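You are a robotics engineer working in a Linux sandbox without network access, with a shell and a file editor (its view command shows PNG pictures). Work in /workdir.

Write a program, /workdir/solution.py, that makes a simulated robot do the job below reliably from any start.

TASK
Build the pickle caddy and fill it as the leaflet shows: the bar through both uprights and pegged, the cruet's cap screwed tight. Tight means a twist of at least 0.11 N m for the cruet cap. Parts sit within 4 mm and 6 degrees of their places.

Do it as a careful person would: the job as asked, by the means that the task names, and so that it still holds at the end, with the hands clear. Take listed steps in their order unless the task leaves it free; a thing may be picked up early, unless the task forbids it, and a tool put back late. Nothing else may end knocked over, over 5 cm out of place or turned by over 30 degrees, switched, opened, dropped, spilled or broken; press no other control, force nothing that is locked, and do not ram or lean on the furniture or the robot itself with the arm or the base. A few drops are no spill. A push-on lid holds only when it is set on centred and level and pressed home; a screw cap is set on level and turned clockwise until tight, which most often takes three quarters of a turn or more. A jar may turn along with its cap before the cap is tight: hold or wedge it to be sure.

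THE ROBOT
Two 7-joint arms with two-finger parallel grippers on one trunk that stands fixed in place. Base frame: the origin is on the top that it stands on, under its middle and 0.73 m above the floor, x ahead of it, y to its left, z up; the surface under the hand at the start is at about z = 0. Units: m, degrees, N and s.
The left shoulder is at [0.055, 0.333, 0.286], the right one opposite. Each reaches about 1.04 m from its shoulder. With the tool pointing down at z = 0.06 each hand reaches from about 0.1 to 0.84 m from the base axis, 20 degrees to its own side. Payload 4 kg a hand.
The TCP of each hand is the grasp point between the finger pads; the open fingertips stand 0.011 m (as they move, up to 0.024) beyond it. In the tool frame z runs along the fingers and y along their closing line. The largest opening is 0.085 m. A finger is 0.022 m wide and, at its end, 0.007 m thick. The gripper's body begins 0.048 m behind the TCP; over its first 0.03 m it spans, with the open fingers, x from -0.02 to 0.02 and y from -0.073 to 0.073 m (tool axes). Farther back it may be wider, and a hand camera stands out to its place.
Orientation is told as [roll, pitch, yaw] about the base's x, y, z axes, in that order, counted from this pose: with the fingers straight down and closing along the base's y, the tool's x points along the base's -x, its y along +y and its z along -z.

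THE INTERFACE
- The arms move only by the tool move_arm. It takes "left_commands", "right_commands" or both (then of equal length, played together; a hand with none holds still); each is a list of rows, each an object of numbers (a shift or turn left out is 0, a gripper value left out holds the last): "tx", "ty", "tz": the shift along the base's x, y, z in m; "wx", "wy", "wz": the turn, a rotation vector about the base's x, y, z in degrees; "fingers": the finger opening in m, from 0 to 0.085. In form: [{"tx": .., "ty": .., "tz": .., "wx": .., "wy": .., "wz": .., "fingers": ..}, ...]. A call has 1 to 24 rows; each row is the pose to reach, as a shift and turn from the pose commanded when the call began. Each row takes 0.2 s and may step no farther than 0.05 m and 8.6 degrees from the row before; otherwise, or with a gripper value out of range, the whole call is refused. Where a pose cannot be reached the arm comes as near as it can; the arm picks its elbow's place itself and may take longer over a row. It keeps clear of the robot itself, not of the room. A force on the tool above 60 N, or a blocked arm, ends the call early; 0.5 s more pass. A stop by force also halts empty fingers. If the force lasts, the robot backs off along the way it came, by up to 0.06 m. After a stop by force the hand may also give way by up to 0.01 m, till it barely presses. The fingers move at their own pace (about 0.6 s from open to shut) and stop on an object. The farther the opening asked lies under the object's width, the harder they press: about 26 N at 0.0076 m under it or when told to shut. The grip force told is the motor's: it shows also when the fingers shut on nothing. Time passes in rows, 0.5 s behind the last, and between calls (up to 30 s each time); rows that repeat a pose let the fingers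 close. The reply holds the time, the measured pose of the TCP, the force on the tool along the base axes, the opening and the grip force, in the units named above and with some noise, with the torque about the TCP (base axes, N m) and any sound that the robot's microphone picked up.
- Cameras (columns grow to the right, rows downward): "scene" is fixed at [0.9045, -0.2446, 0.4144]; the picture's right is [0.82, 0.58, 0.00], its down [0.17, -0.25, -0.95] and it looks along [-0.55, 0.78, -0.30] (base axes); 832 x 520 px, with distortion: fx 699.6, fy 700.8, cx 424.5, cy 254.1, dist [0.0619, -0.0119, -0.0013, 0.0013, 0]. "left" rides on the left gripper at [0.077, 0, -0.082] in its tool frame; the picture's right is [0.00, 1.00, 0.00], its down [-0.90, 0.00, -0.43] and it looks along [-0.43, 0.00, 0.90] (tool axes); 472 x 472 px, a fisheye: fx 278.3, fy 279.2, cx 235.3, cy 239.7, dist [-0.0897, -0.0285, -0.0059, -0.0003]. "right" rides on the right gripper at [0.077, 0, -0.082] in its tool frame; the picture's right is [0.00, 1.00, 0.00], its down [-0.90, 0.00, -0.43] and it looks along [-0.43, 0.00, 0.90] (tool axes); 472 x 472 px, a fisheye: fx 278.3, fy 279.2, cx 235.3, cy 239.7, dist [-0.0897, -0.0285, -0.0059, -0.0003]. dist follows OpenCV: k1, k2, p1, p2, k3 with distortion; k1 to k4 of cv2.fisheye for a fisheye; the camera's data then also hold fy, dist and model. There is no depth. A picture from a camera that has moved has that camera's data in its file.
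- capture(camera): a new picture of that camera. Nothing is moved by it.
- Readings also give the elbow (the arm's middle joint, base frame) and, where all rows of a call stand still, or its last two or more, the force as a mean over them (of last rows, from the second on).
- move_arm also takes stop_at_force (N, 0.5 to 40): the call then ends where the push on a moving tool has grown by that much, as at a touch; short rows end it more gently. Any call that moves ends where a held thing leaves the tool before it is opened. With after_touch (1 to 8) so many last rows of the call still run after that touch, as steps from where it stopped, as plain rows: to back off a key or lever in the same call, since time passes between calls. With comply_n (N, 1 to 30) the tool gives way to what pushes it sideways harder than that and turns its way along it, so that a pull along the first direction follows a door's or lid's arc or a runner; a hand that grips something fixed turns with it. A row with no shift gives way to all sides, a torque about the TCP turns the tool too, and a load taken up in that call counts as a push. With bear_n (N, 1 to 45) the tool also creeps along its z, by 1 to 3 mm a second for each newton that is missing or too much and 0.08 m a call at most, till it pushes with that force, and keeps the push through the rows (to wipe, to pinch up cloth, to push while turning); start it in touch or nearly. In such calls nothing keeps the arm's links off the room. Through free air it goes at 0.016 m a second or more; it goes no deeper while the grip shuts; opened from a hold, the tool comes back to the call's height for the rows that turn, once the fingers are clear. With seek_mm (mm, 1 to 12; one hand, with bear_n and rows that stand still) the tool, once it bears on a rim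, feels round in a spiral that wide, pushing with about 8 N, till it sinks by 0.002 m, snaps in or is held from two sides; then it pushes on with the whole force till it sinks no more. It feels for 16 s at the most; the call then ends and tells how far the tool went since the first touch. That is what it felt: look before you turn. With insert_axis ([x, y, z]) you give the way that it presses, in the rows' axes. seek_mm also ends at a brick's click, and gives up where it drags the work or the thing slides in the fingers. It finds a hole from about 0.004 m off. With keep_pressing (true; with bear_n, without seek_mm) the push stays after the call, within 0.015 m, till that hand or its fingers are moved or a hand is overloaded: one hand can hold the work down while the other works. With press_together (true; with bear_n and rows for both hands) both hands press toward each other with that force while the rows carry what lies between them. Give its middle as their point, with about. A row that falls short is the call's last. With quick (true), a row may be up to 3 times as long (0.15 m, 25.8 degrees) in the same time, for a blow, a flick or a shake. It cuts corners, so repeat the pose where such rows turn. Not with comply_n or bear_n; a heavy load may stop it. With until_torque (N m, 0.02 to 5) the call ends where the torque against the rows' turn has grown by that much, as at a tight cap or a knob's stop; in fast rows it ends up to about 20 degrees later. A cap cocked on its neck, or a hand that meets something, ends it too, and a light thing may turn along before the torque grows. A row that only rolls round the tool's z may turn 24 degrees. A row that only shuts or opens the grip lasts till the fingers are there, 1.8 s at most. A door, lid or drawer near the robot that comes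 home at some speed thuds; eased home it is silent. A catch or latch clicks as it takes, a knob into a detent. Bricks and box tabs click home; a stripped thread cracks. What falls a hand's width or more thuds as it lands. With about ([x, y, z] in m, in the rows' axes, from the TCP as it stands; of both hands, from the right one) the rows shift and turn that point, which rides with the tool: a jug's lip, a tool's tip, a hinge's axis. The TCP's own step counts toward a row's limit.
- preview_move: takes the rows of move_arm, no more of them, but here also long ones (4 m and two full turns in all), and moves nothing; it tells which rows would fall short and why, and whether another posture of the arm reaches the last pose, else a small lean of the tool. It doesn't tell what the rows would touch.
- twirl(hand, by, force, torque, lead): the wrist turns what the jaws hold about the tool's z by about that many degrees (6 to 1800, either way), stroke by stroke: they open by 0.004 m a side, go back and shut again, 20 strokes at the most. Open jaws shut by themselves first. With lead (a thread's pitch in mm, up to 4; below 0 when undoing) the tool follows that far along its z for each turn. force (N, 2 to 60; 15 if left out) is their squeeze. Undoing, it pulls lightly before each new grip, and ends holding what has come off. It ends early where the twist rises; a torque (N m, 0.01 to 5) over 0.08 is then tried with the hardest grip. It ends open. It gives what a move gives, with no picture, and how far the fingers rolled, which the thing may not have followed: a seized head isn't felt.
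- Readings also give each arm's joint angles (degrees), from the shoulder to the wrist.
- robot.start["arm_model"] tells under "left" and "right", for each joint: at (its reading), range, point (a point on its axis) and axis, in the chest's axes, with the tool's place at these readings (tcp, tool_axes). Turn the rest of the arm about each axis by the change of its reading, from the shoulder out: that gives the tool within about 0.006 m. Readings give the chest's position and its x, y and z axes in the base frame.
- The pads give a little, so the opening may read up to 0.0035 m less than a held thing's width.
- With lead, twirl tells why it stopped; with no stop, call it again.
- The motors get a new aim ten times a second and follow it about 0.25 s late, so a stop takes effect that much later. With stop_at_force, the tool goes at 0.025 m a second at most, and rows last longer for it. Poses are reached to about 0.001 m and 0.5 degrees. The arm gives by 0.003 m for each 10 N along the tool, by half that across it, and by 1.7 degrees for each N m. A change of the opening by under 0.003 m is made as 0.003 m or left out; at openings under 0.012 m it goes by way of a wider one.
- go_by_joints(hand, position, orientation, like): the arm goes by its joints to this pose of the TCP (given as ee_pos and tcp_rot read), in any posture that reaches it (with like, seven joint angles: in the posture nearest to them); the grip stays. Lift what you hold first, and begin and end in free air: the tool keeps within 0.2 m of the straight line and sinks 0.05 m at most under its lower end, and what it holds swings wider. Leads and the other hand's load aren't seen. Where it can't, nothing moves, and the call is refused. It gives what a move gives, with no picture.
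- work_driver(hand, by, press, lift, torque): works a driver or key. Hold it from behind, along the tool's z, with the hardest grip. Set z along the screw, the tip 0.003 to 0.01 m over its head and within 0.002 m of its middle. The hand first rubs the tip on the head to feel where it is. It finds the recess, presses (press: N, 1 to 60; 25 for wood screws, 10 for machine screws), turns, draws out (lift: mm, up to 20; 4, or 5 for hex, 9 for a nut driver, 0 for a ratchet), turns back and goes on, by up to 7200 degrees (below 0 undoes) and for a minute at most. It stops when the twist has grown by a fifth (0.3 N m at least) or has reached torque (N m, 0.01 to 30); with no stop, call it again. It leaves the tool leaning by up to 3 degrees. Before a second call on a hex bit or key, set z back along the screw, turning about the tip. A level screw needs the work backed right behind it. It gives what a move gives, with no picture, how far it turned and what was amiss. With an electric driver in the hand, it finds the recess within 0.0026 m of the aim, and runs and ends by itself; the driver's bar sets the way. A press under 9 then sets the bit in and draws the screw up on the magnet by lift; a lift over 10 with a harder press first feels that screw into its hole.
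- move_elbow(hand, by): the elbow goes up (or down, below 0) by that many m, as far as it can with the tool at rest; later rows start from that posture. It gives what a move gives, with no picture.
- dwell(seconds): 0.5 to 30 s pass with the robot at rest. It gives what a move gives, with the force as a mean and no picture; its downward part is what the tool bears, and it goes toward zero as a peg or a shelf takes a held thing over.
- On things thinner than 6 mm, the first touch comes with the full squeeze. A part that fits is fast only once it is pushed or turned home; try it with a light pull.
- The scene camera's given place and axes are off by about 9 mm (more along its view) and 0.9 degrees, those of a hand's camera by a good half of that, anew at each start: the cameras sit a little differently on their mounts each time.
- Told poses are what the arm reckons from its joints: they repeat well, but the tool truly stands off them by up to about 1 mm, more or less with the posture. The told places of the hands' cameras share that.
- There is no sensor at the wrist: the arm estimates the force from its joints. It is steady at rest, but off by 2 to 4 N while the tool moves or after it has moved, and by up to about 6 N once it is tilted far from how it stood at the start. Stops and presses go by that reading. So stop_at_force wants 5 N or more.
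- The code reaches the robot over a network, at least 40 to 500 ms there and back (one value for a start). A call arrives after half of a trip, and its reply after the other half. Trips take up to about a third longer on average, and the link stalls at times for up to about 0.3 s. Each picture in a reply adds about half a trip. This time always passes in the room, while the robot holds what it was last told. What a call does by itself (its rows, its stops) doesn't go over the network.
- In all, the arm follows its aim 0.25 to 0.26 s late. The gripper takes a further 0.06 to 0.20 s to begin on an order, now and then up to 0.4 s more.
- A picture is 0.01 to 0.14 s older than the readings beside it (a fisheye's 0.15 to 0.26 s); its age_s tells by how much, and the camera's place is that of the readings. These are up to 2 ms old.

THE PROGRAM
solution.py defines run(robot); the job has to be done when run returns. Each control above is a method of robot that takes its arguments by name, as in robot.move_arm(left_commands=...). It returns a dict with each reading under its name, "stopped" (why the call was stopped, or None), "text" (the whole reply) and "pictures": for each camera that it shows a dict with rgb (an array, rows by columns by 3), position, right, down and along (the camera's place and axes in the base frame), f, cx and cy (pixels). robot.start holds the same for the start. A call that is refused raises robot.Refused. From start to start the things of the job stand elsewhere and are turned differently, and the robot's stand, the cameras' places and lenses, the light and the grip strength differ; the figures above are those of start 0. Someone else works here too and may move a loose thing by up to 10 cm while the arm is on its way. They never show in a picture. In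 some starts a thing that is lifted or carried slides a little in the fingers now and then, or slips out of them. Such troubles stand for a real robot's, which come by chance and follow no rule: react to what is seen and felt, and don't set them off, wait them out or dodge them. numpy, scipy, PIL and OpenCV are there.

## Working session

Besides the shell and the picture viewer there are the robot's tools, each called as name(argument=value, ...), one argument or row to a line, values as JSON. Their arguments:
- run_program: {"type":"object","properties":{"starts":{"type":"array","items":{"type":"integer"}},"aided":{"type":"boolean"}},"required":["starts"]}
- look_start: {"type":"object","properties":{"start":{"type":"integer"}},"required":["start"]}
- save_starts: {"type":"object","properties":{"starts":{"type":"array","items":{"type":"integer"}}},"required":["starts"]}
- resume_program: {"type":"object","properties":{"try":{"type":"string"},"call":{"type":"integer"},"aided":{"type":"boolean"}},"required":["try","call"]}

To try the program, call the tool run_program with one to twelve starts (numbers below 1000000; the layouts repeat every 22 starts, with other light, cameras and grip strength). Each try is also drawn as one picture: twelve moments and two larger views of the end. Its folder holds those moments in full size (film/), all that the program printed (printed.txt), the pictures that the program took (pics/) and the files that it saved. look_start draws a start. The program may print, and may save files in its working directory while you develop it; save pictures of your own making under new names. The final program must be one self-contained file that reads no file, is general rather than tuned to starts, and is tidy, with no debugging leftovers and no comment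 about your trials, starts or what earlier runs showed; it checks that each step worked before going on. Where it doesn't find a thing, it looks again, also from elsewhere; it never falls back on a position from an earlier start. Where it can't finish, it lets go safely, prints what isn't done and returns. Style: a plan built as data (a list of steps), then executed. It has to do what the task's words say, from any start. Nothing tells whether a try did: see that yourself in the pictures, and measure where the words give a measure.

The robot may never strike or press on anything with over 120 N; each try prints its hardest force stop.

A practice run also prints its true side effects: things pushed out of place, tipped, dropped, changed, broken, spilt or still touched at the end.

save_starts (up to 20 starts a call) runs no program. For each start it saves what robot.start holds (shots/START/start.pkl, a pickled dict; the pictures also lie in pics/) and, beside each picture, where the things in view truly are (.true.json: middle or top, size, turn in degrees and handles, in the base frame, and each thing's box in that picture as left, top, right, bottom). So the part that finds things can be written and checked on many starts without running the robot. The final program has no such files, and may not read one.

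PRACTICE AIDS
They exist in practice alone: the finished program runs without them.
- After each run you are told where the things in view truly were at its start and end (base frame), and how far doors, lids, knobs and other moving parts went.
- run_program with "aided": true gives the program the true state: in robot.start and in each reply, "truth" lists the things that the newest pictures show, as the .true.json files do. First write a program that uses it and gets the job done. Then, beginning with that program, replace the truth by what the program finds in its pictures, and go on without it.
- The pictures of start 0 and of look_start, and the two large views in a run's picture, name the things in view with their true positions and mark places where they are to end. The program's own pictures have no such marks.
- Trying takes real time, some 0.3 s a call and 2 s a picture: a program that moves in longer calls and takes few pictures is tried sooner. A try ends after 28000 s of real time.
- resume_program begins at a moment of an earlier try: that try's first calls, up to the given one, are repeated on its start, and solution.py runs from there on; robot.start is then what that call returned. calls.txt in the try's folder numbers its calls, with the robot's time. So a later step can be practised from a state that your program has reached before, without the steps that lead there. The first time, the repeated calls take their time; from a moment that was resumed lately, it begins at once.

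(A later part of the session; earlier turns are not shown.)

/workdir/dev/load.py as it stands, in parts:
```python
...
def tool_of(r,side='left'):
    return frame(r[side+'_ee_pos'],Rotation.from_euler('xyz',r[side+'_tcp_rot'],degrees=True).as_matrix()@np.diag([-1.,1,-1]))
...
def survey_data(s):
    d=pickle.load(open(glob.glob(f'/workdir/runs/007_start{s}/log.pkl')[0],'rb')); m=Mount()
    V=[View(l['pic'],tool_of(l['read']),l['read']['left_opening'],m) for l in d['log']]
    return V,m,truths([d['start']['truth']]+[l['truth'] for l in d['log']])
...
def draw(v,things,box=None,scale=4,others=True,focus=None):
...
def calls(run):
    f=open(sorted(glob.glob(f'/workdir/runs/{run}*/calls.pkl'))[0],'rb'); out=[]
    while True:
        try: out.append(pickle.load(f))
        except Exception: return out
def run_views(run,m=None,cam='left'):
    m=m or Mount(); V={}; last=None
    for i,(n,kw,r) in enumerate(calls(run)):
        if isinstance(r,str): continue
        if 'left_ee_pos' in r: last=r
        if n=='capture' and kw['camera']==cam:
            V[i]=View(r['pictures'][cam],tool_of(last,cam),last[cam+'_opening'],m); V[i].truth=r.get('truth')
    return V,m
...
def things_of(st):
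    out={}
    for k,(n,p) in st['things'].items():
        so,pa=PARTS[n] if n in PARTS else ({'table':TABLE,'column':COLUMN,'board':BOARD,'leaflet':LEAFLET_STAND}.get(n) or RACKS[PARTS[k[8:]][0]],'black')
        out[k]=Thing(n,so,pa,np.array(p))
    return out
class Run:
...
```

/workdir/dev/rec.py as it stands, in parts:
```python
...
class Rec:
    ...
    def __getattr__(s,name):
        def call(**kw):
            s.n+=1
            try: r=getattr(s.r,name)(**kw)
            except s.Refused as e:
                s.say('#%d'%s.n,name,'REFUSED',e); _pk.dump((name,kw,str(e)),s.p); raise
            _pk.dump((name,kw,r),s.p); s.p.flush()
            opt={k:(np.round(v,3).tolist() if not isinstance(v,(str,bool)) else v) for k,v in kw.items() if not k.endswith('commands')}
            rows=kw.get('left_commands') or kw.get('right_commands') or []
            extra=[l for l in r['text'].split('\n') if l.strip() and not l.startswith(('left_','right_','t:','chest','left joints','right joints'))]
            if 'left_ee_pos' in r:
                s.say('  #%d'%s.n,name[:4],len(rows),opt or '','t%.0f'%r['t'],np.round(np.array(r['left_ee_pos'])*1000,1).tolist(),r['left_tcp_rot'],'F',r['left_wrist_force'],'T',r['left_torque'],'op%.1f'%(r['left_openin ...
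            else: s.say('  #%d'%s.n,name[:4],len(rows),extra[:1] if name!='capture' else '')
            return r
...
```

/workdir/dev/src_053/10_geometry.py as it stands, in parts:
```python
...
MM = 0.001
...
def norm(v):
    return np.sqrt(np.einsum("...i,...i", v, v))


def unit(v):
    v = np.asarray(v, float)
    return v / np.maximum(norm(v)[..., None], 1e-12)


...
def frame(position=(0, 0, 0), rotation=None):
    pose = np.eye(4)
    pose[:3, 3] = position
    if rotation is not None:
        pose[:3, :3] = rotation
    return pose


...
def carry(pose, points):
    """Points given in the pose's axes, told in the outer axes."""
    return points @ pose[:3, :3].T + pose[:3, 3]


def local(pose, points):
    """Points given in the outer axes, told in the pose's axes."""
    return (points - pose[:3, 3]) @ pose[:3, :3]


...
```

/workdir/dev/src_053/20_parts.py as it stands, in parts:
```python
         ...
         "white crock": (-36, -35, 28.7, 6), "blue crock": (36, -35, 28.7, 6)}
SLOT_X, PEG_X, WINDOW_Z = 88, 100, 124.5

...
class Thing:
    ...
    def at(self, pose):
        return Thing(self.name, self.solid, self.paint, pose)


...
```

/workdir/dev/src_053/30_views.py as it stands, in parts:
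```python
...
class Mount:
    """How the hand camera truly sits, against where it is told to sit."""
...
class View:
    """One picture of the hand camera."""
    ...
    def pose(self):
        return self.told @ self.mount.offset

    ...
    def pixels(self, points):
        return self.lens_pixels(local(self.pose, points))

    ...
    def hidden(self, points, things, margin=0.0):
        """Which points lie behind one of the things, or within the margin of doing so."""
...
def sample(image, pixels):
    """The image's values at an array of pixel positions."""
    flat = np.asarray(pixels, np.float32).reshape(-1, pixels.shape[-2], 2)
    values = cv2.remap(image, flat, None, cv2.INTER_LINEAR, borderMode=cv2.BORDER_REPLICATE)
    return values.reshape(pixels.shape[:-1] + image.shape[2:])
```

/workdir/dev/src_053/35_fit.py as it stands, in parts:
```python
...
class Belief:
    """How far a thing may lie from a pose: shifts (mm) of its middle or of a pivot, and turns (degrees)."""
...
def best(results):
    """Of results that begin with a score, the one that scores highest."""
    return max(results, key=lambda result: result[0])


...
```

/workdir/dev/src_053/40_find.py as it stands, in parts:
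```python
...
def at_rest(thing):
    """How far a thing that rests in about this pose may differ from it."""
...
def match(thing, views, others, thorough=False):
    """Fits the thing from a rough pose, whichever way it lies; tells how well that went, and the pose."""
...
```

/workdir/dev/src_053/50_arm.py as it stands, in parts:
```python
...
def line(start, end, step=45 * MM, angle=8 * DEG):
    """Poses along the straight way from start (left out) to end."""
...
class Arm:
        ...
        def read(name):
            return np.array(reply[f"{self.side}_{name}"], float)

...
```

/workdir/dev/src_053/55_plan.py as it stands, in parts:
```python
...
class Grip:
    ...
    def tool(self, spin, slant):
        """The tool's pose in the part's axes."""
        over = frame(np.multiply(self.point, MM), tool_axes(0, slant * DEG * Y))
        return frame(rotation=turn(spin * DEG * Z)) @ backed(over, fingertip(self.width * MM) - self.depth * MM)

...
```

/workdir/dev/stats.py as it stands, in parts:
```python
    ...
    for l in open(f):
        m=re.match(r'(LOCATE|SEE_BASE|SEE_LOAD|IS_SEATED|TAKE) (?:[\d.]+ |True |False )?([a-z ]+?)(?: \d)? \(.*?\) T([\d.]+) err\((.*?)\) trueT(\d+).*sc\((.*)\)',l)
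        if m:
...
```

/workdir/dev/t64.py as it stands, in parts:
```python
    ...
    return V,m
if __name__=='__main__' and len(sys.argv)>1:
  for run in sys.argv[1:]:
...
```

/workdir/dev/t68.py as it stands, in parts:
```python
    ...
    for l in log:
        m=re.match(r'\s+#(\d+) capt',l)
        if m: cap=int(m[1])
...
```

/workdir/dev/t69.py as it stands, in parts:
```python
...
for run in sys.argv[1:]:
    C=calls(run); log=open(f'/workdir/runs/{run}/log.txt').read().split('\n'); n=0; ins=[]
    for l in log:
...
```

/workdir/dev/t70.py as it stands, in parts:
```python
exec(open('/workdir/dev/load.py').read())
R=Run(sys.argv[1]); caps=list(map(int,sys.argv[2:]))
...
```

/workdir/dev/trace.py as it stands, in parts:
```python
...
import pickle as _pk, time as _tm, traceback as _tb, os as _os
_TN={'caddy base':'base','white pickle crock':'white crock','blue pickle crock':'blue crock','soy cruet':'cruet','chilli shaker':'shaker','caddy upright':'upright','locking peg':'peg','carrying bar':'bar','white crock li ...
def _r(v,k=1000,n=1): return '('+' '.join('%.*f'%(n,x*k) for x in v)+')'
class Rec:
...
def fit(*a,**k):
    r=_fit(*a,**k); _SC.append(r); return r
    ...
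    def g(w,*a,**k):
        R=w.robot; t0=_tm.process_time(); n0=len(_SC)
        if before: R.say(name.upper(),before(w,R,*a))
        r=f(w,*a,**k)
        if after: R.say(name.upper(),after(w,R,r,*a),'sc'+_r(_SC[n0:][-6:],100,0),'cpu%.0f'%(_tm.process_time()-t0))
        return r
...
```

View /workdir/dev/o.png

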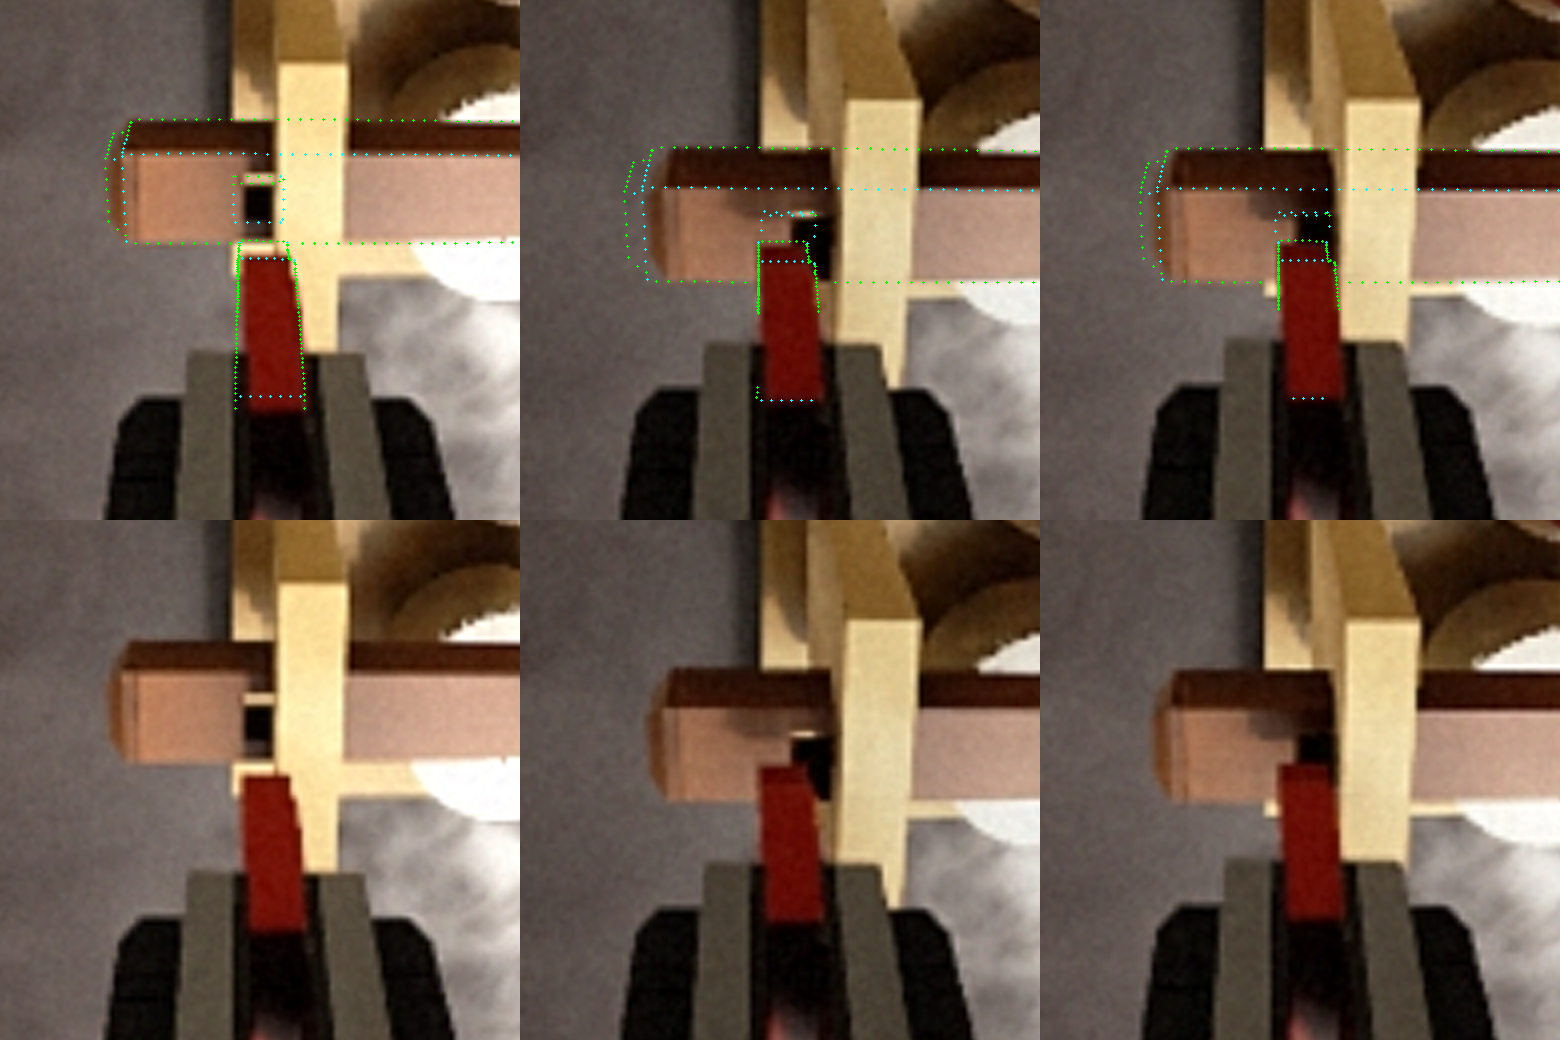

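```bash
cd /workdir; export OMP_NUM_THREADS=1 OPENBLAS_NUM_THREADS=1; cat > dev/t71.py <<'E'
exec(open('/workdir/dev/load.py').read())
import re
D=[]
for d in sorted(glob.glob('/workdir/runs/04[36]_*')+glob.glob('/workdir/runs/053_*')):
    run=os.path.basename(d); L=open(d+'/log.txt').read().split('\n'); cap=None; hits=[]
    for k,l in enumerate(L):
        m=re.match(r'\s+#(\d+) capt',l)
        if m: cap=int(m[1])
        if l.startswith('SEE_BAR') and L[k-1].startswith('SEE_LOAD'):
            rest='\n'.join(L[k+1:k+5])
            hits.append((cap,'INSERT' in rest))
    if not hits: continue
    R=Run(run)
    for cap,ok in hits:
        st=R.S[cap]; nxt=R.S[R.caps[R.caps.index(cap)+1]]
        r=R.C[cap][2]
        D.append(dict(run=run,cap=cap,ok=ok,pic=r['pictures']['left'],last={k:R.C[cap-1][2][k] for k in('left_ee_pos','left_tcp_rot','left_opening')},truth=r.get('truth'),st=st,nxt=nxt,mount=R.m.offset,
           after=[{k:c[2].get(k) for k in('left_ee_pos','left_tcp_rot','truth')} for c in R.C[cap+1:cap+3]]))
pickle.dump(D,open('/workdir/dev/hover.pkl','wb')); print(len(D),sum(d['ok'] for d in D))
E
time python3 dev/t71.py; cat > dev/t72.py <<'E'
exec(open('/workdir/dev/load.py').read())
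D=pickle.load(open('/workdir/dev/hover.pkl','rb'))
def scene(d):
    m=Mount(); m.offset=d['mount']; v=View(d['pic'],tool_of(d['last']),d['last']['left_opening'],m); th=things_of(d['st']); return v,th,th[d['st']['load']]
if __name__=='__main__' and len(sys.argv)>1:
    ims=[]; seen=set()
    for d in D:
        key=(d['run'],d['st']['load'])
        if key in seen: continue
        seen.add(key); v,th,peg=scene(d); bar=th['bar']
        hole=min((carry(bar.pose,np.array([s*.1,0,.008])) for s in(1,-1)),key=lambda p:norm(p-peg.centre))
        im=draw(v,[],96,2,focus=hole).copy(); cv2.putText(im,d['run'][9:]+' '+str(d['cap']),(2,12),0,.45,(0,255,0)); ims.append(im)
    ims=ims[:56]+[ims[0]*0]*(56-len(ims))
    cv2.imwrite('/workdir/dev/o.png',np.vstack([np.hstack(ims[k:k+8]) for k in range(0,56,8)])[...,::-1])
E
python3 dev/t72.py 1
```

```text
185 60
real	0m8.557s
user	0m4.912s
sys	0m2.463s
```

View /workdir/dev/o.png

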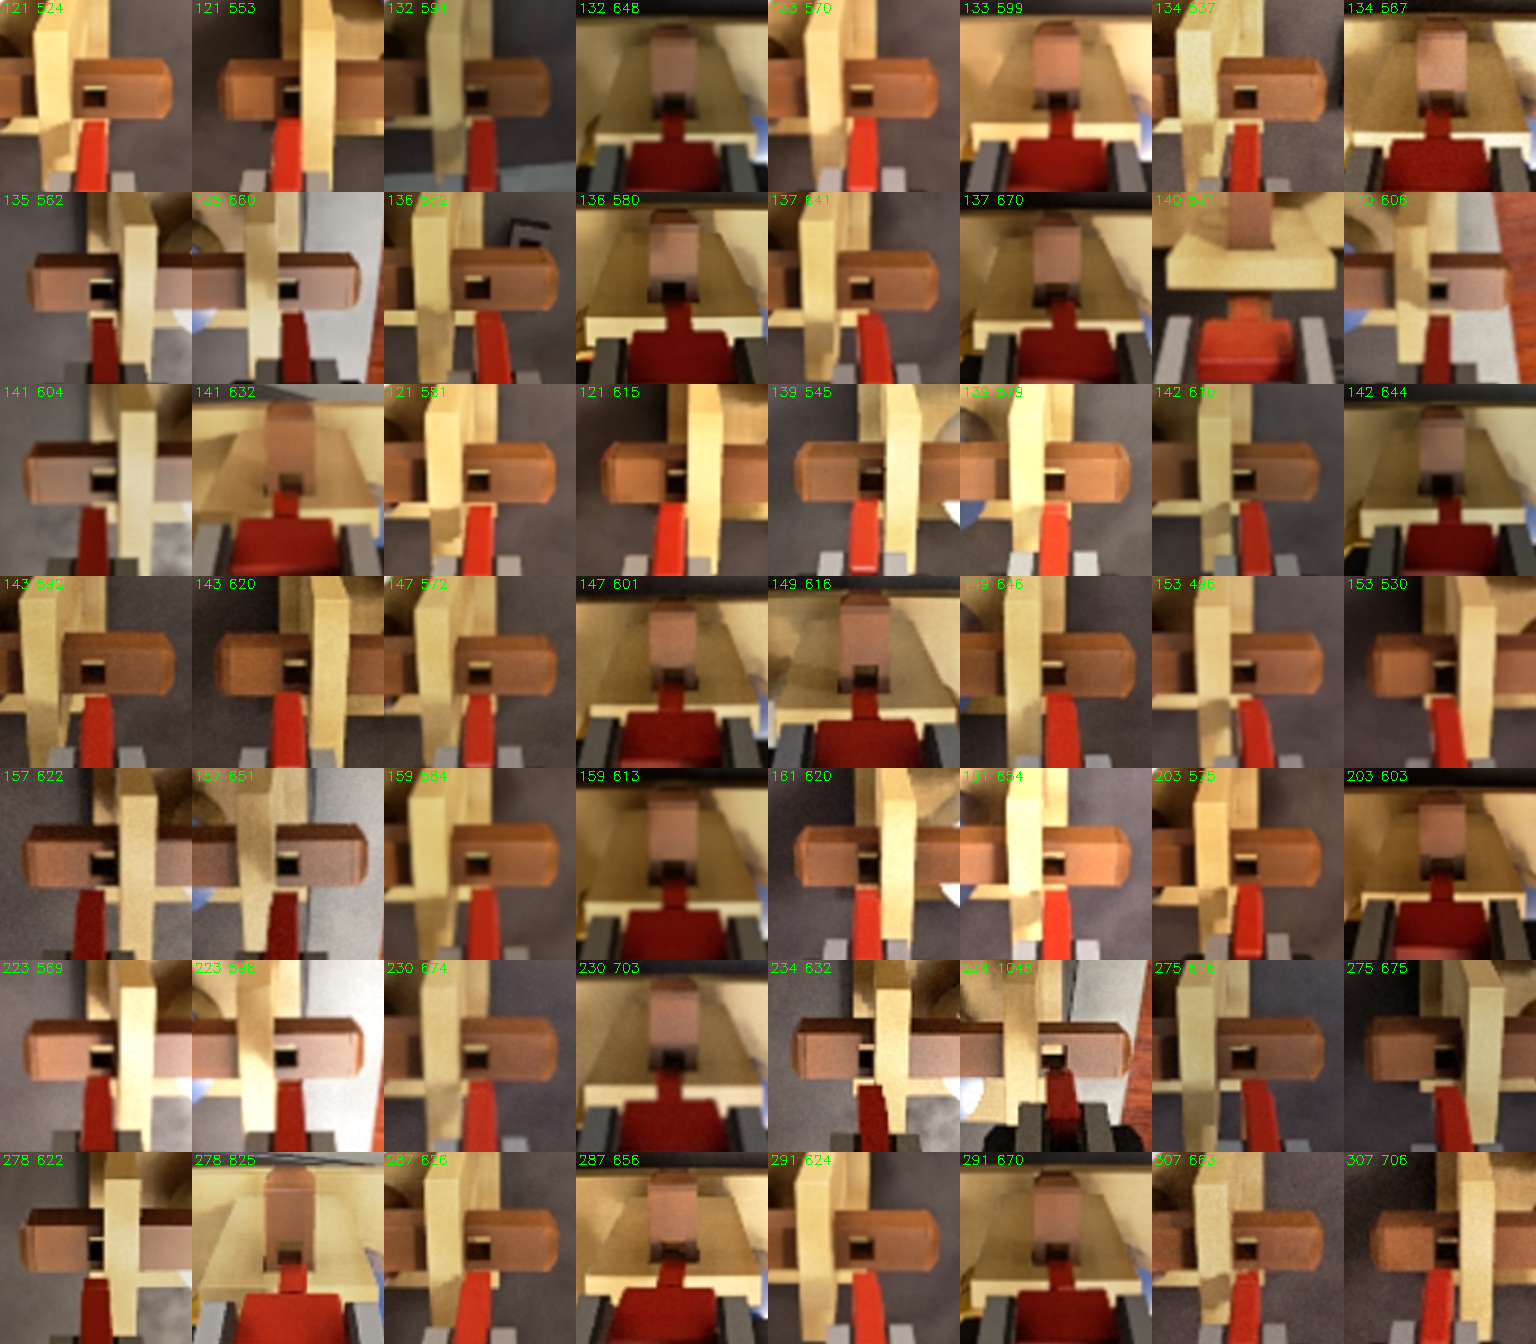

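```bash
cd /workdir; cat src/30_views.py
```

```text
# ---------------------------------------------------------------- pictures

def ramp(value, zero, one):
    return np.clip((value - zero) / (one - zero), 0, 1)


def band(value, a, b, c, d):
    return ramp(value, a, b) * ramp(value, d, c)


# How well a pixel suits each paint, by its hue (degrees), saturation and value.
PAINTS = {
    "red": lambda h, s, v: band(h, -22, -12, 9, 14) * ramp(s, 0.35, 0.55) * ramp(v, 0.12, 0.25),
    "brown": lambda h, s, v: band(h, 2, 9, 28, 36) * ramp(s, 0.2, 0.36) * band(v, 0.04, 0.1, 0.75, 0.95),
    "teak": lambda h, s, v: band(h, 8, 14, 30, 35) * ramp(s, 0.28, 0.42) * ramp(v, 0.15, 0.3),
    "wood": lambda h, s, v: band(h, 24, 31, 62, 72) * band(s, 0.1, 0.2, 0.74, 0.86) * ramp(v, 0.2, 0.35),
    "yellow": lambda h, s, v: band(h, 28, 36, 60, 70) * ramp(s, 0.58, 0.72) * ramp(v, 0.15, 0.3),
    "blue": lambda h, s, v: band(h, -165, -152, -122, -108) * ramp(s, 0.25, 0.42) * ramp(v, 0.05, 0.12),
    "cream": lambda h, s, v: band(h, 10, 28, 65, 90) * band(s, 0.03, 0.07, 0.26, 0.34) * ramp(v, 0.3, 0.5),
    "white": lambda h, s, v: ramp(s, 0.18, 0.11) * ramp(v, 0.85, 1.2),
    "grey": lambda h, s, v: ramp(s, 0.4, 0.25),
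    "dark": lambda h, s, v: ramp(v, 0.45, 0.25),
    "black": lambda h, s, v: ramp(s, 0.45, 0.3) * ramp(v, 0.75, 0.55),
    "edge": lambda h, s, v: ramp(cv2.morphologyEx(v - s, cv2.MORPH_GRADIENT, np.ones((3, 3))), 0.03, 0.12),
}


class Mount:
    """How the hand camera truly sits, against where it is told to sit."""

    def __init__(self):
        self.offset = np.eye(4)


class View:
    """One picture of the hand camera."""

    def __init__(self, picture, tool, opening, mount):
        axes = Rotation.from_matrix(np.array([picture["right"], picture["down"], picture["along"]]).T)
        self.told, self.mount, self.tool = frame(picture["position"], axes.as_matrix()), mount, tool
        self.focal = np.array([picture["f"], picture["fy"]])
        self.middle = np.array([picture["cx"], picture["cy"]])
        self.lens = np.r_[1, picture["dist"]]
        boxes = hand_boxes(opening)
        self.hand = [Thing("hand", Blocks(part, outlined=False), pose=tool)
                     for part in (boxes[0:4:2], boxes[1:4:2], boxes[4:14:2], boxes[5:14:2], boxes[14:15])]
        self.rgb = np.asarray(picture["rgb"], np.uint8)
        smooth = cv2.GaussianBlur(self.rgb.astype(np.float32), (0, 0), 0.7)
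        clipped, smooth = smooth > 248, smooth / self._table_colour(smooth)
        mended = np.where(clipped, smooth.max(axis=2, keepdims=True), smooth)  # a clipped channel is the brightest
        hue, sat, light = cv2.split(cv2.cvtColor(mended, cv2.COLOR_RGB2HSV))
        self.tones = (hue + 180) % 360 - 180, sat, light
        red, green, blue = cv2.split(smooth)
        self.shades = cv2.merge([(red + green + blue) / 3, 0.8 * (red - green), 0.6 * (green - blue)])
        self._paints = {}
        self.past_hand = np.ones(self.rgb.shape[:2], np.float32)
        for box in boxes[:15]:
            corners = np.array(list(itertools.product(*np.reshape(box, (3, 2))))) * MM
            cv2.fillConvexPoly(self.past_hand, self.hull(carry(tool, corners)), 0)
        self.past_hand = cv2.erode(self.past_hand, np.ones((15, 15)))

    @staticmethod
    def _table_colour(image):
        pixels = image[:image.shape[0] * 2 // 3:3, ::3].reshape(-1, 3)
        top = pixels.max(axis=1)
        grey = pixels[(top - pixels.min(axis=1) < 0.2 * top) & (top > 110) & (top < 250)]
        if len(grey) < 100:
            return np.full(3, 200, np.float32)
        cast = np.median(grey / grey.mean(axis=1, keepdims=True), axis=0)
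        return (cast * max(160, np.percentile(grey.mean(axis=1), 65))).astype(np.float32)

    @property
    def pose(self):
        return self.told @ self.mount.offset

    @property
    def eye(self):
        return self.pose[:3, 3]

    def paint(self, names):
        """For each pixel, how well its colour suits one of those paints."""
        if names not in self._paints:
            suits = np.max([PAINTS[name](*self.tones) for name in names.split()], axis=0)
            self._paints[names] = suits.astype(np.float32)
        return self._paints[names]

    def _bend(self, angle):
        return angle * np.polynomial.polynomial.polyval(angle * angle, self.lens)

    def lens_pixels(self, seen):
        off_axis = np.maximum(np.hypot(seen[..., 0], seen[..., 1]), 1e-9)
        angle = np.arctan2(off_axis, seen[..., 2])
        bent = self._bend(np.minimum(angle, 1.15)) + np.maximum(angle - 1.15, 0)
        return seen[..., :2] * (bent / off_axis)[..., None] * self.focal + self.middle

    def pixels(self, points):
        return self.lens_pixels(local(self.pose, points))

    def hull(self, points):
        return cv2.convexHull(np.rint(self.pixels(points)).astype(np.int32))

    def rays(self, pixels):
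        flat = (np.asarray(pixels, float) - self.middle) / self.focal
        angles = np.linspace(0, 1.15, 200)
        angle = np.interp(norm(flat), self._bend(angles), angles)[..., None]
        return np.concatenate([unit(flat) * np.sin(angle), np.cos(angle)], axis=-1) @ self.pose[:3, :3].T

    def table_x(self):
        """For each pixel, the x at which its ray meets the table's level."""
        rays = self.rays(np.indices(self.rgb.shape[1::-1]).T)
        return self.eye[0] - rays[..., 0] * self.eye[2] / np.minimum(rays[..., 2], -0.05)

    def shows(self, pixels):
        size = np.array(self.rgb.shape[1::-1])
        return np.all((pixels > 4) & (pixels < size - 5), axis=-1) & (norm((pixels - self.middle) / self.focal) < 0.88)

    def hidden(self, points, things, margin=0.0):
        """Which points lie behind one of the things, or within the margin of doing so."""
        result = np.zeros(len(points), bool)
        for thing in things:
            starts, eye = local(thing.pose, points), local(thing.pose, self.eye)
            sights = eye - starts
            result |= thing.solid.cuts(starts, unit(sights), MM + 2 * margin, norm(sights), 0.15 * MM - margin)
        return result


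def sample(image, pixels):
    """The image's values at an array of pixel positions."""
    flat = np.asarray(pixels, np.float32).reshape(-1, pixels.shape[-2], 2)
    values = cv2.remap(image, flat, None, cv2.INTER_LINEAR, borderMode=cv2.BORDER_REPLICATE)
    return values.reshape(pixels.shape[:-1] + image.shape[2:])
```

```bash
cd /workdir; export OMP_NUM_THREADS=1 OPENBLAS_NUM_THREADS=1; cat > dev/t73.py <<'E'
sys_argv=__import__('sys').argv; A=sys_argv[1:]; del sys_argv[1:]
exec(open('/workdir/dev/t72.py').read())
def tr(d,t):
    c=[x for x in d['truth'] if TN.get(x['name'])==t.name.rstrip(' 12')]
    return np.array(min(c,key=lambda x:norm(t.centre-x['centre']))['centre'])
def prep(d):
    v,th,peg=scene(d); base=th['base']; oth=lambda t:[x for x in th.values() if x is not t]
    old=base.pose.copy(); fit(base,[v],at_rest(base),oth(base),(7,4,2.5,2))
    for n,s in d['st']['seats'].items(): th[n].pose=base.pose@s
    if d['nxt']['load']==peg.name: peg.pose=v.tool@d['nxt']['in_hand']
    else:
        c=v.tool[:3,1]; a=unit(np.cross(c,Z)); fit(peg,[v],Belief(peg.pose,(1,1,.03),(.03,.03,.1),np.column_stack([a,c,np.cross(a,c)])),oth(peg),(5,3,2,2))
    return v,th,peg,base,th['bar'],oth(th['bar'])
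def edges(v,bar,others,sig=1.0,reaches=(3,2,2),rng=np.arange(-6,6.1,1.5)):
    def trial(s):
        b=bar.at(bar.pose@frame(s*MM*X))
        return fit(b,[v],Belief(b.pose,(sig,1,0.01),(0.01,0.01,0.3),b.pose[:3,:3]),others,reaches),b.pose
    return best(trial(s) for s in rng)
def blob(v,bar,others,peg):
    side=np.sign(local(bar.pose,peg.centre)[0]); slides=np.arange(-6,6.01,.25)
    def mean(u0,u1,img):
        pts=np.array(list(itertools.product(slides,np.arange(u0,u1+.01,.5),np.arange(-3,3.1,1))))
        P=carry(bar.pose,np.c_[pts[:,0]+side*(100+pts[:,1]),pts[:,2],0*pts[:,0]+8]*MM)
        ok=(~v.hidden(P,[peg]+v.hand,.7*MM)).reshape(len(slides),-1); val=sample(img,v.pixels(P)).reshape(len(slides),-1)
        return (val*ok).sum(1)/np.maximum(ok.sum(1),1)
    img=np.log(v.tones[2]+.05).astype(np.float32)
    sc=mean(4.35,5.35,img)-mean(2.85,3.85,img)+0.5*(mean(4.35,8,img)-mean(-2,3.85,img))
    k=np.argmax(sc); return sc[k],bar.pose@frame(slides[k]*MM*X)
if __name__=='__main__':
    rows=[]
    for d in D:
        v,th,peg,base,bar,others=prep(d); ax=base.pose[:3,0]*np.sign(local(base.pose,peg.centre)[0])
        want=(tr(d,bar)-tr(d,peg))@ax
        err=lambda pose:((bar.at(pose).centre-peg.centre)@ax-want)*1000
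        b0=bar.at(bar.pose); fit(b0,[v],Belief(b0.pose,(.01,1,.01),(.01,.01,.3),b0.pose[:3,:3]),others,(5,3,2,2))
        sB,pB=edges(v,b0,others); sC,pC=blob(v,b0,others,peg)
        rows.append((d['run'][4:],d['cap'],d['ok'],abs(v.tool[:3,1]@ax)>.7,err(b0.pose),err(pB),err(pC),sB,sC))
    pickle.dump(rows,open('/workdir/dev/rows.pkl','wb'))
    for kind in(True,False):
        r=np.array([x[4:7] for x in rows if x[3]==kind]); print('across' if kind else 'along',len(r),'mean',r.mean(0).round(2),'sd',r.std(0).round(2),'max',abs(r).max(0).round(1),'>1.5',(abs(r)>1.5).sum(0))
    for x in rows:
        if max(abs(x[5]),abs(x[6]))>1.4: print(*x[:4],np.round(x[4:],2))
E
time python3 dev/t73.py
```

```text
across 151 mean [ 0.88 -0.17 -1.84] sd [1.46 0.61 0.79] max [5.1 2.8 6.2] >1.5 [ 46   4 113]
along 34 mean [ 0.34 -2.99 -0.67] sd [0.89 2.46 2.5 ] max [3.  6.6 6.4] >1.5 [ 3 21 16]
start121 524 True True [-0.41 -0.37 -1.91  0.77  1.  ]
start121 553 False True [ 0.8  -1.81  1.8   0.8   0.84]
start121 568 True True [-1.41 -0.4  -1.91  0.82  1.25]
start132 594 False True [ 0.23  0.04 -2.02  0.72  0.88]
start132 599 False True [ 0.84 -0.22 -2.16  0.66  0.99]
start132 604 False True [ 0.02 -1.22 -2.48  0.67  0.96]
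start132 609 False True [ 0.6  -0.36 -1.9   0.66  0.7 ]
start132 614 False True [ 0.51  0.05 -1.74  0.72  1.08]
start132 619 True True [ 0.67  0.03 -2.08  0.66  0.84]
start132 648 True False [ 1.25 -5.01 -1.5   0.71  1.12]
start133 599 False False [-0.12 -0.7  -2.62  0.71  1.18]
start133 604 False False [-0.35 -5.59 -1.1   0.74  0.41]
start133 609 True False [-2.95 -6.59 -5.95  0.72  0.93]
start134 537 True True [ 0.02 -0.21 -1.98  0.8   1.1 ]
start135 562 False True [ 0.21  0.23 -1.79  0.65  1.64]
start135 567 False True [ 0.44  0.13 -1.81  0.69  1.38]
start135 572 False True [-0.45 -0.13 -1.95  0.7   1.21]
start135 577 False True [-1.04 -0.45 -5.54  0.67  0.91]
start135 582 False True [-0.46 -0.18 -1.96  0.65  1.28]
start135 587 False True [ 0.58  0.52 -1.42  0.68  1.39]
start135 592 False True [ 0.15 -0.16 -2.1   0.68  1.01]
start135 630 True True [ 0.25  0.3  -1.75  0.69  1.57]
start135 665 True True [-0.35 -0.25 -1.6   0.85  1.62]
start136 552 True True [-1.01 -1.08 -2.51  0.76  1.27]
start136 585 True False [ 1.41 -4.43 -0.09  0.52  0.73]
start137 641 True True [-0.21 -0.15 -1.46  0.78  0.99]
start137 670 False False [ 1.06 -4.97 -0.94  0.62  1.14]
start137 675 False False [ 0.21 -5.71 -1.04  0.62  0.37]
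start137 680 False False [ 0.5   0.28 -1.5   0.6   0.88]
start137 685 True False [-1.12 -4.08  0.13  0.65  0.51]
start140 577 True False [-0.26 -1.69  5.74  0.77  0.  ]
start140 606 False True [-0.22 -0.09 -2.22  0.75  1.18]
start140 611 False True [-0.36 -0.78 -2.61  0.78  1.52]
start140 616 False True [-0.33  0.06 -2.08  0.79  1.51]
start140 621 True True [-0.17  0.62 -2.17  0.78  1.36]
start141 604 True True [ 0.12 -0.07 -2.13  0.65  1.22]
start121 581 False True [ 0.54 -0.02 -1.46  0.78  0.93]
start121 586 True True [-0.08 -0.63 -2.08  0.77  0.63]
start121 620 False True [ 0.31 -0.34 -1.69  0.82  1.4 ]
start121 625 False True [ 0.21 -0.31 -1.79  0.81  1.43]
start139 545 False True [ 0.48 -0.51 -2.27  0.79  1.32]
start139 550 True True [ 0.9   0.39 -1.85  0.81  0.87]
start139 579 False True [-0.72 -0.9  -2.47  0.81  0.99]
start139 584 False True [-0.16 -0.56 -1.91  0.81  1.17]
start139 589 False True [-0.64 -0.94 -2.39  0.8   1.22]
start139 594 True True [-0.7  -0.71 -1.7   0.79  0.63]
start142 610 False True [ 0.29  0.22 -1.46  0.75  1.04]
start142 615 True True [-1.05 -1.07 -2.55  0.76  1.09]
start142 644 False False [ 0.7  -1.97 -1.05  0.57  1.58]
start142 654 True False [-0.94 -4.86 -0.69  0.56  1.13]
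start143 592 True True [-0.75 -1.05 -2.75  0.77  1.04]
start143 620 False True [ 0.33  0.13 -1.67  0.8   1.13]
start143 630 False True [ 0.65  0.12 -2.1   0.82  1.46]
start143 635 True True [-0.58 -0.11 -1.83  0.81  0.52]
start147 572 True True [-1.11 -1.28 -2.61  0.75  0.8 ]
start147 601 True False [ 0.71 -1.23 -1.54  0.73  1.03]
start149 616 True False [ 0.48 -5.2  -4.02  0.8   1.  ]
start149 646 False True [ 0.08 -0.12 -1.42  0.78  0.78]
start149 651 True True [ 0.06 -0.13 -1.44  0.8   0.95]
start153 496 False True [ 0.46  1.63 -1.79  0.77  1.03]
start153 501 True True [-0.23 -0.67 -1.98  0.7   1.41]
start153 530 False True [-0.2  -0.56 -2.45  0.82  1.27]
start153 535 False True [ 0.19  0.48 -1.81  0.78  1.51]
start153 540 False True [ 0.42 -0.07 -1.83  0.77  1.65]
start153 545 True True [ 0.52  0.43 -1.48  0.75  1.27]
start157 622 True True [-0.21 -0.63 -2.46  0.57  1.55]
start157 651 False True [-0.18 -0.27 -1.93  0.81  1.4 ]
start157 656 True True [ 0.72  0.2  -1.53  0.84  1.85]
start159 584 True True [-0.78 -1.16 -2.53  0.72  0.88]
start159 613 True False [ 2.01 -4.36 -0.74  0.72  1.31]
start161 620 False True [ 0.42  0.2  -1.83  0.8   1.25]
start161 625 True True [ 0.85  0.65 -1.65  0.8   0.98]
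start161 654 True True [-0.23 -0.46 -2.23  0.82  1.07]
start203 575 True True [-0.49 -0.53 -2.24  0.79  0.85]
start203 603 True False [ 0.51 -4.93 -0.74  0.68  1.  ]
start223 569 True True [ 0.18  0.32 -1.82  0.63  1.41]
start223 598 False True [-0.19 -0.54 -2.19  0.79  1.36]
start223 603 True True [-1.74 -0.78 -2.24  0.82  1.61]
start230 674 True True [-0.14 -1.06 -2.14  0.68  0.83]
start230 703 True False [ 0.87 -4.99 -1.38  0.72  1.21]
start234 637 False True [ 3.21 -0.21 -1.79  0.71  1.74]
start234 642 False True [ 3.02  0.04 -1.73  0.69  1.94]
start234 647 False True [ 3.16  0.16 -1.59  0.7   1.94]
start234 652 False True [ 3.32  0.05 -1.68  0.69  2.09]
start234 657 False True [ 3.15 -0.07 -1.6   0.72  1.65]
start234 705 False True [ 4.18  0.11 -1.82  0.71  2.03]
start234 710 False True [ 4.11 -0.15 -1.89  0.72  2.  ]
start234 715 False True [ 2.92 -0.73 -2.33  0.71  1.9 ]
start234 720 False True [ 3.42  0.21 -1.58  0.71  1.78]
start234 725 False True [ 3.35  0.21 -1.65  0.7   1.93]
start234 730 False True [ 2.79 -0.63 -2.46  0.7   2.26]
start234 768 False True [ 2.76 -0.32 -1.99  0.7   1.55]
start234 773 False True [ 2.01 -0.43 -1.99  0.72  1.53]
start234 788 False True [ 2.48 -0.64 -1.52  0.68  1.07]
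start234 793 False True [ 2.42 -0.3  -1.58  0.7   1.16]
start234 798 False True [ 3.02  0.15 -1.48  0.7   1.38]
start234 836 False True [ 1.79  0.42 -1.46  0.71  1.7 ]
start234 841 False True [ 1.66 -0.1  -1.84  0.71  1.79]
start234 846 False True [ 1.34  0.01 -1.66  0.71  1.55]
start234 851 False True [ 0.37 -0.89 -2.63  0.7   1.72]
start234 861 False True [ 1.4   0.1  -1.6   0.73  2.11]
start234 871 False True [ 1.04 -0.24 -1.71  0.71  1.51]
start234 922 False True [ 1.36 -0.28 -2.14  0.71  1.57]
start234 927 False True [ 2.28 -0.15 -1.97  0.72  1.85]
start234 942 False True [ 2.35 -0.12 -1.65  0.71  1.84]
start234 947 False True [ 1.59 -0.18 -1.66  0.71  2.01]
start234 952 False True [ 1.57 -0.36 -2.18  0.69  2.08]
start234 957 False True [ 1.35 -0.78 -1.65  0.73  1.  ]
start234 1008 False True [ 0.   -0.29 -2.25  0.71  1.89]
start234 1013 False True [ 0.14 -0.46 -2.11  0.71  1.55]
start234 1018 True True [-0.    0.02 -1.75  0.68  1.6 ]
start234 1046 False True [-0.92 -1.44 -1.92  0.83  0.96]
start234 1051 False True [-0.25  0.38 -6.25  0.83  0.13]
start234 1061 True True [-1.5  -0.65 -5.25  0.87  0.11]
start275 646 True True [ 0.23  0.08 -2.02  0.79  1.29]
start275 675 True True [-0.11 -0.39 -2.61  0.82  1.91]
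start278 627 False True [ 0.26 -2.76 -2.24  0.65  1.73]
start278 632 False True [ 1.12 -0.44 -2.13  0.63  1.64]
start278 637 False True [ 2.87  0.13 -1.63  0.64  1.7 ]
start278 642 False True [ 2.83  0.05 -1.67  0.65  1.97]
start278 647 False True [ 2.97  0.25 -1.53  0.66  1.67]
start278 690 False True [ 1.52 -0.32 -2.23  0.63  1.58]
start278 695 False True [ 1.89  0.1  -1.61  0.63  1.93]
start278 700 False True [ 1.68 -0.2  -2.07  0.64  1.72]
start278 705 False True [ 1.82 -0.34 -1.93  0.65  1.9 ]
start278 710 False True [ 1.48 -2.59 -2.02  0.65  1.76]
start278 720 False True [ 2.33  0.5  -1.42  0.64  2.07]
start278 776 False True [-0.14  0.24 -1.64  0.63  1.64]
start278 786 False True [ 1.35  0.28 -1.65  0.64  1.73]
start278 791 False True [ 0.8  -0.61 -2.45  0.61  1.86]
start278 796 True True [ 0.33 -0.8  -2.67  0.63  2.02]
start278 825 True False [ 0.12 -1.1  -3.88  0.75  0.63]
start287 626 True True [-0.67 -0.93 -2.17  0.73  0.93]
start287 656 False False [ 0.25 -5.57 -1.75  0.76  0.99]
start287 661 True False [ 0.47 -5.4   3.72  0.77  0.23]
start291 624 True True [ 0.31  0.3  -1.44  0.74  1.08]
start291 675 False False [ 0.36 -5.33 -0.64  0.75  0.67]
start291 680 False False [ 0.39 -5.13  6.39  0.75  0.13]
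start291 685 True False [-0.47  0.76 -2.47  0.77  0.23]
start307 663 False True [-1.42 -1.48 -2.92  0.76  0.87]
start307 668 False True [-0.97 -1.03 -2.72  0.74  1.4 ]
start307 673 False True [-0.76 -0.61 -2.26  0.76  1.14]
start307 678 True True [-0.58 -0.53 -2.08  0.77  1.37]
start307 706 False True [ 0.59  0.36 -1.66  0.81  1.5 ]
start307 711 True True [-1.02 -0.01 -1.77  0.78  1.36]
start309 618 True True [-0.36 -0.57 -2.11  0.77  0.99]
start309 646 False False [ 0.42 -2.53 -1.83  0.71  1.05]
start309 651 False False [ 0.17 -5.7  -1.58  0.69  0.77]
start309 656 False False [ 0.82 -5.29 -0.18  0.73  0.22]
start309 661 True False [ 0.28 -0.52  5.28  0.77  0.15]
start314 586 True True [-0.05 -0.05 -1.8   0.7   1.7 ]
start314 614 True False [-0.09 -0.32 -1.84  0.72  0.73]
real	1m21.581s
user	1m19.141s
sys	0m0.295s
```

```bash
cd /workdir; export OMP_NUM_THREADS=1 OPENBLAS_NUM_THREADS=1; cat > dev/t74.py <<'E'
__name__='x'
exec(open('/workdir/dev/t73.py').read())
H=[]
for d in sorted(glob.glob('/workdir/runs/04[36]_*')+glob.glob('/workdir/runs/053_*')):
    C=calls(os.path.basename(d))
    for n,k,r in C[::-1][:30]:
        T=[t for t in (r.get('truth') or []) if t['name']=='locking peg' and t['centre'][2]>.15] if isinstance(r,dict) else []
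        if len(T)==2: H.append(norm(np.subtract(T[0]['centre'],T[1]['centre']))*500); ex=[t for t in r['truth'] if t['name'] in('locking peg','carrying bar')]; break
print('half distance of pegs',np.round(H,1),np.mean(H).round(2),np.std(H).round(2)); print(ex)
U,V_=np.meshgrid(np.arange(85,130,.1),np.arange(-12,12,.1)); acc=[]
for d in D:
    v,th,peg,base,bar,others=prep(d); side=np.sign(local(bar.pose,peg.centre)[0]); ax=bar.pose[:3,0]*side
    if abs(v.tool[:3,1]@ax)<.7 or peg.pose[2,3]<.16: continue
    sB,pB=edges(v,bar,others,rng=(-1.5,0,1.5)); toward=np.sign((v.eye-bar.centre)@pB[:3,1])
    P=carry(pB,np.stack([side*U,toward*V_,0*U+8],-1)*MM); acc.append(sample(v.rgb.astype(np.float32),v.pixels(P)))
    if len(acc)>=30: break
im=np.mean(acc,0); g=im.mean(2); print(len(acc))
print('along',[(round(u,1),int(x)) for u,x in zip(U[0][50:250:5],g[130:150].mean(0)[50:250:5])])
print('across',[(round(u,1),int(x)) for u,x in zip(V_[:,0][10:230:5],g[:,115:155].mean(1)[10:230:5])])
im=cv2.resize(im.astype(np.uint8),None,fx=3,fy=3)
for u in(95.9,104.1,122,125): cv2.line(im,(int((u-85)*30),0),(int((u-85)*30),720),(0,255,0))
for w in(-8,-4.1,4.1,8): cv2.line(im,(0,int((w+12)*30)),(1350,int((w+12)*30)),(0,255,0))
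cv2.imwrite('/workdir/dev/o.png',im[...,::-1])
E
time python3 dev/t74.py
```

```text
half distance of pegs [99.  99.2 98.6 99.  99.1 98.9 98.2 98.7 98.8 98.5 98.4 99.  99.  99.
 99.2 99.  99.2 98.7 98.5 98.6 98.7 98.5 98.8 99.  98.7 99.1 98.2 99.
 98.7 99. ] 98.81 0.28
[{'name': 'locking peg', 'centre': [0.31, 0.685, 0.154], 'size': [0.007, 0.024, 0.052], 'yaw': -179.0, 'tilt': 0, 'foot_top_z': [0.128, 0.18]}, {'name': 'locking peg', 'centre': [0.508, 0.688, 0.154], 'size': [0.007, 0.024, 0.052], 'yaw': 1.0, 'tilt': 0, 'foot_top_z': [0.128, 0.18]}, {'name': 'carrying bar', 'centre': [0.409, 0.686, 0.142], 'size': [0.25, 0.016, 0.016], 'yaw': 1.0, 'tilt': 0, 'foot_top_z': [0.134, 0.15]}]
30
along [(np.float64(90.0), 177), (np.float64(90.5), 171), (np.float64(91.0), 166), (np.float64(91.5), 160), (np.float64(92.0), 153), (np.float64(92.5), 143), (np.float64(93.0), 131), (np.float64(93.5), 117), (np.float64(94.0), 104), (np.float64(94.5), 92), (np.float64(95.0), 84), (np.float64(95.5), 73), (np.float64(96.0), 64), (np.float64(96.5), 57), (np.float64(97.0), 53), (np.float64(97.5), 52), (np.float64(98.0), 52), (np.float64(98.5), 52), (np.float64(99.0), 52), (np.float64(99.5), 52), (np.float64(100.0), 52), (np.float64(100.5), 52), (np.float64(101.0), 51), (np.float64(101.5), 50), (np.float64(102.0), 53), (np.float64(102.5), 62), (np.float64(103.0), 78), (np.float64(103.5), 91), (np.float64(104.0), 99), (np.float64(104.5), 103), (np.float64(105.0), 104), (np.float64(105.5), 105), (np.float64(106.0), 106), (np.float64(106.5), 107), (np.float64(107.0), 108), (np.float64(107.5), 109), (np.float64(108.0), 110), (np.float64(108.5), 111), (np.float64(109.0), 111), (np.float64(109.5), 112)]
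across [(np.float64(-11.0), 88), (np.float64(-10.5), 92), (np.float64(-10.0), 100), (np.float64(-9.5), 111), (np.float64(-9.0), 121), (np.float64(-8.5), 124), (np.float64(-8.0), 118), (np.float64(-7.5), 103), (np.float64(-7.0), 90), (np.float64(-6.5), 82), (np.float64(-6.0), 80), (np.float64(-5.5), 78), (np.float64(-5.0), 75), (np.float64(-4.5), 66), (np.float64(-4.0), 51), (np.float64(-3.5), 34), (np.float64(-3.0), 22), (np.float64(-2.5), 17), (np.float64(-2.0), 15), (np.float64(-1.5), 15), (np.float64(-1.0), 14), (np.float64(-0.5), 13), (np.float64(-0.0), 12), (np.float64(0.5), 11), (np.float64(1.0), 13), (np.float64(1.5), 22), (np.float64(2.0), 48), (np.float64(2.5), 85), (np.float64(3.0), 123), (np.float64(3.5), 141), (np.float64(4.0), 133), (np.float64(4.5), 110), (np.float64(5.0), 89), (np.float64(5.5), 80), (np.float64(6.0), 80), (np.float64(6.5), 81), (np.float64(7.0), 81), (np.float64(7.5), 78), (np.float64(8.0), 73), (np.float64(8.5), 66), (np.float64(9.0), 61), (np.float64(9.5), 59), (np.float64(10.0), 59), (np.float64(10.5), 59)]
real	0m18.422s
user	0m14.557s
sys	0m2.532s
```

View /workdir/dev/o.png

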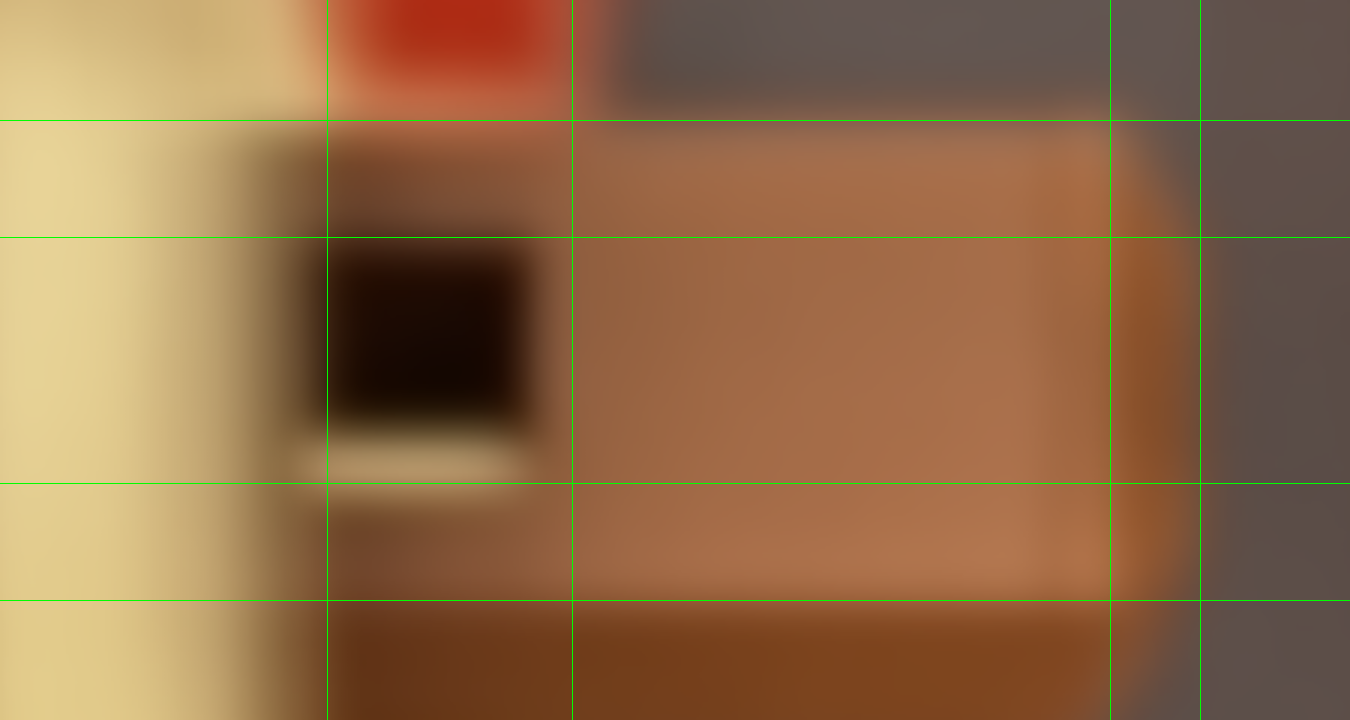

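```bash
cd /workdir; export OMP_NUM_THREADS=1 OPENBLAS_NUM_THREADS=1; sed -i 's/^SLOT_X, PEG_X, WINDOW_Z = 88, 100, 124.5/SLOT_X, PEG_X, WINDOW_Z = 88, 98.8, 124.5/' src/20_parts.py; grep -n "PEG_X" src/*.py | cut -c1-150; sed -i 's/side\*(100+pts/side*(98.6+pts/; s/if max(abs(x\[5\]),abs(x\[6\]))>1.4/if abs(x[5])>1.3 and x[3]/' dev/t73.py; python3 dev/t73.py
```

```text
src/20_parts.py:6:SLOT_X, PEG_X, WINDOW_Z = 88, 98.8, 124.5
src/20_parts.py:14:             [(x - 4.1, x + 4.1, -4.1, 4.1, -12, 12) for x in (-PEG_X, PEG_X)])
src/20_parts.py:34:         BAR: [(x * X + 8 * facing, facing, paint) for x in (-PEG_X, PEG_X)
src/70_steps.py:469:    Step(put_peg_in, "peg 1", "bar", (-PEG_X, 0, -14), depth=22),
src/70_steps.py:470:    Step(put_peg_in, "peg 2", "bar", (PEG_X, 0, -14), depth=22),
across 151 mean [ 0.88 -0.15 -0.52] sd [1.46 0.56 1.  ] max [5.1 2.8 7. ] >1.5 [46  3  6]
along 34 mean [ 0.34 -0.65  0.63] sd [0.89 2.07 2.26] max [3.  5.6 6.4] >1.5 [ 3 11  8]
start278 627 False True [ 0.26 -2.81 -0.74  0.64  1.74]
start278 710 False True [ 1.48 -2.62 -0.52  0.65  1.77]
start307 663 False True [-1.42 -1.53 -1.42  0.76  0.86]
```

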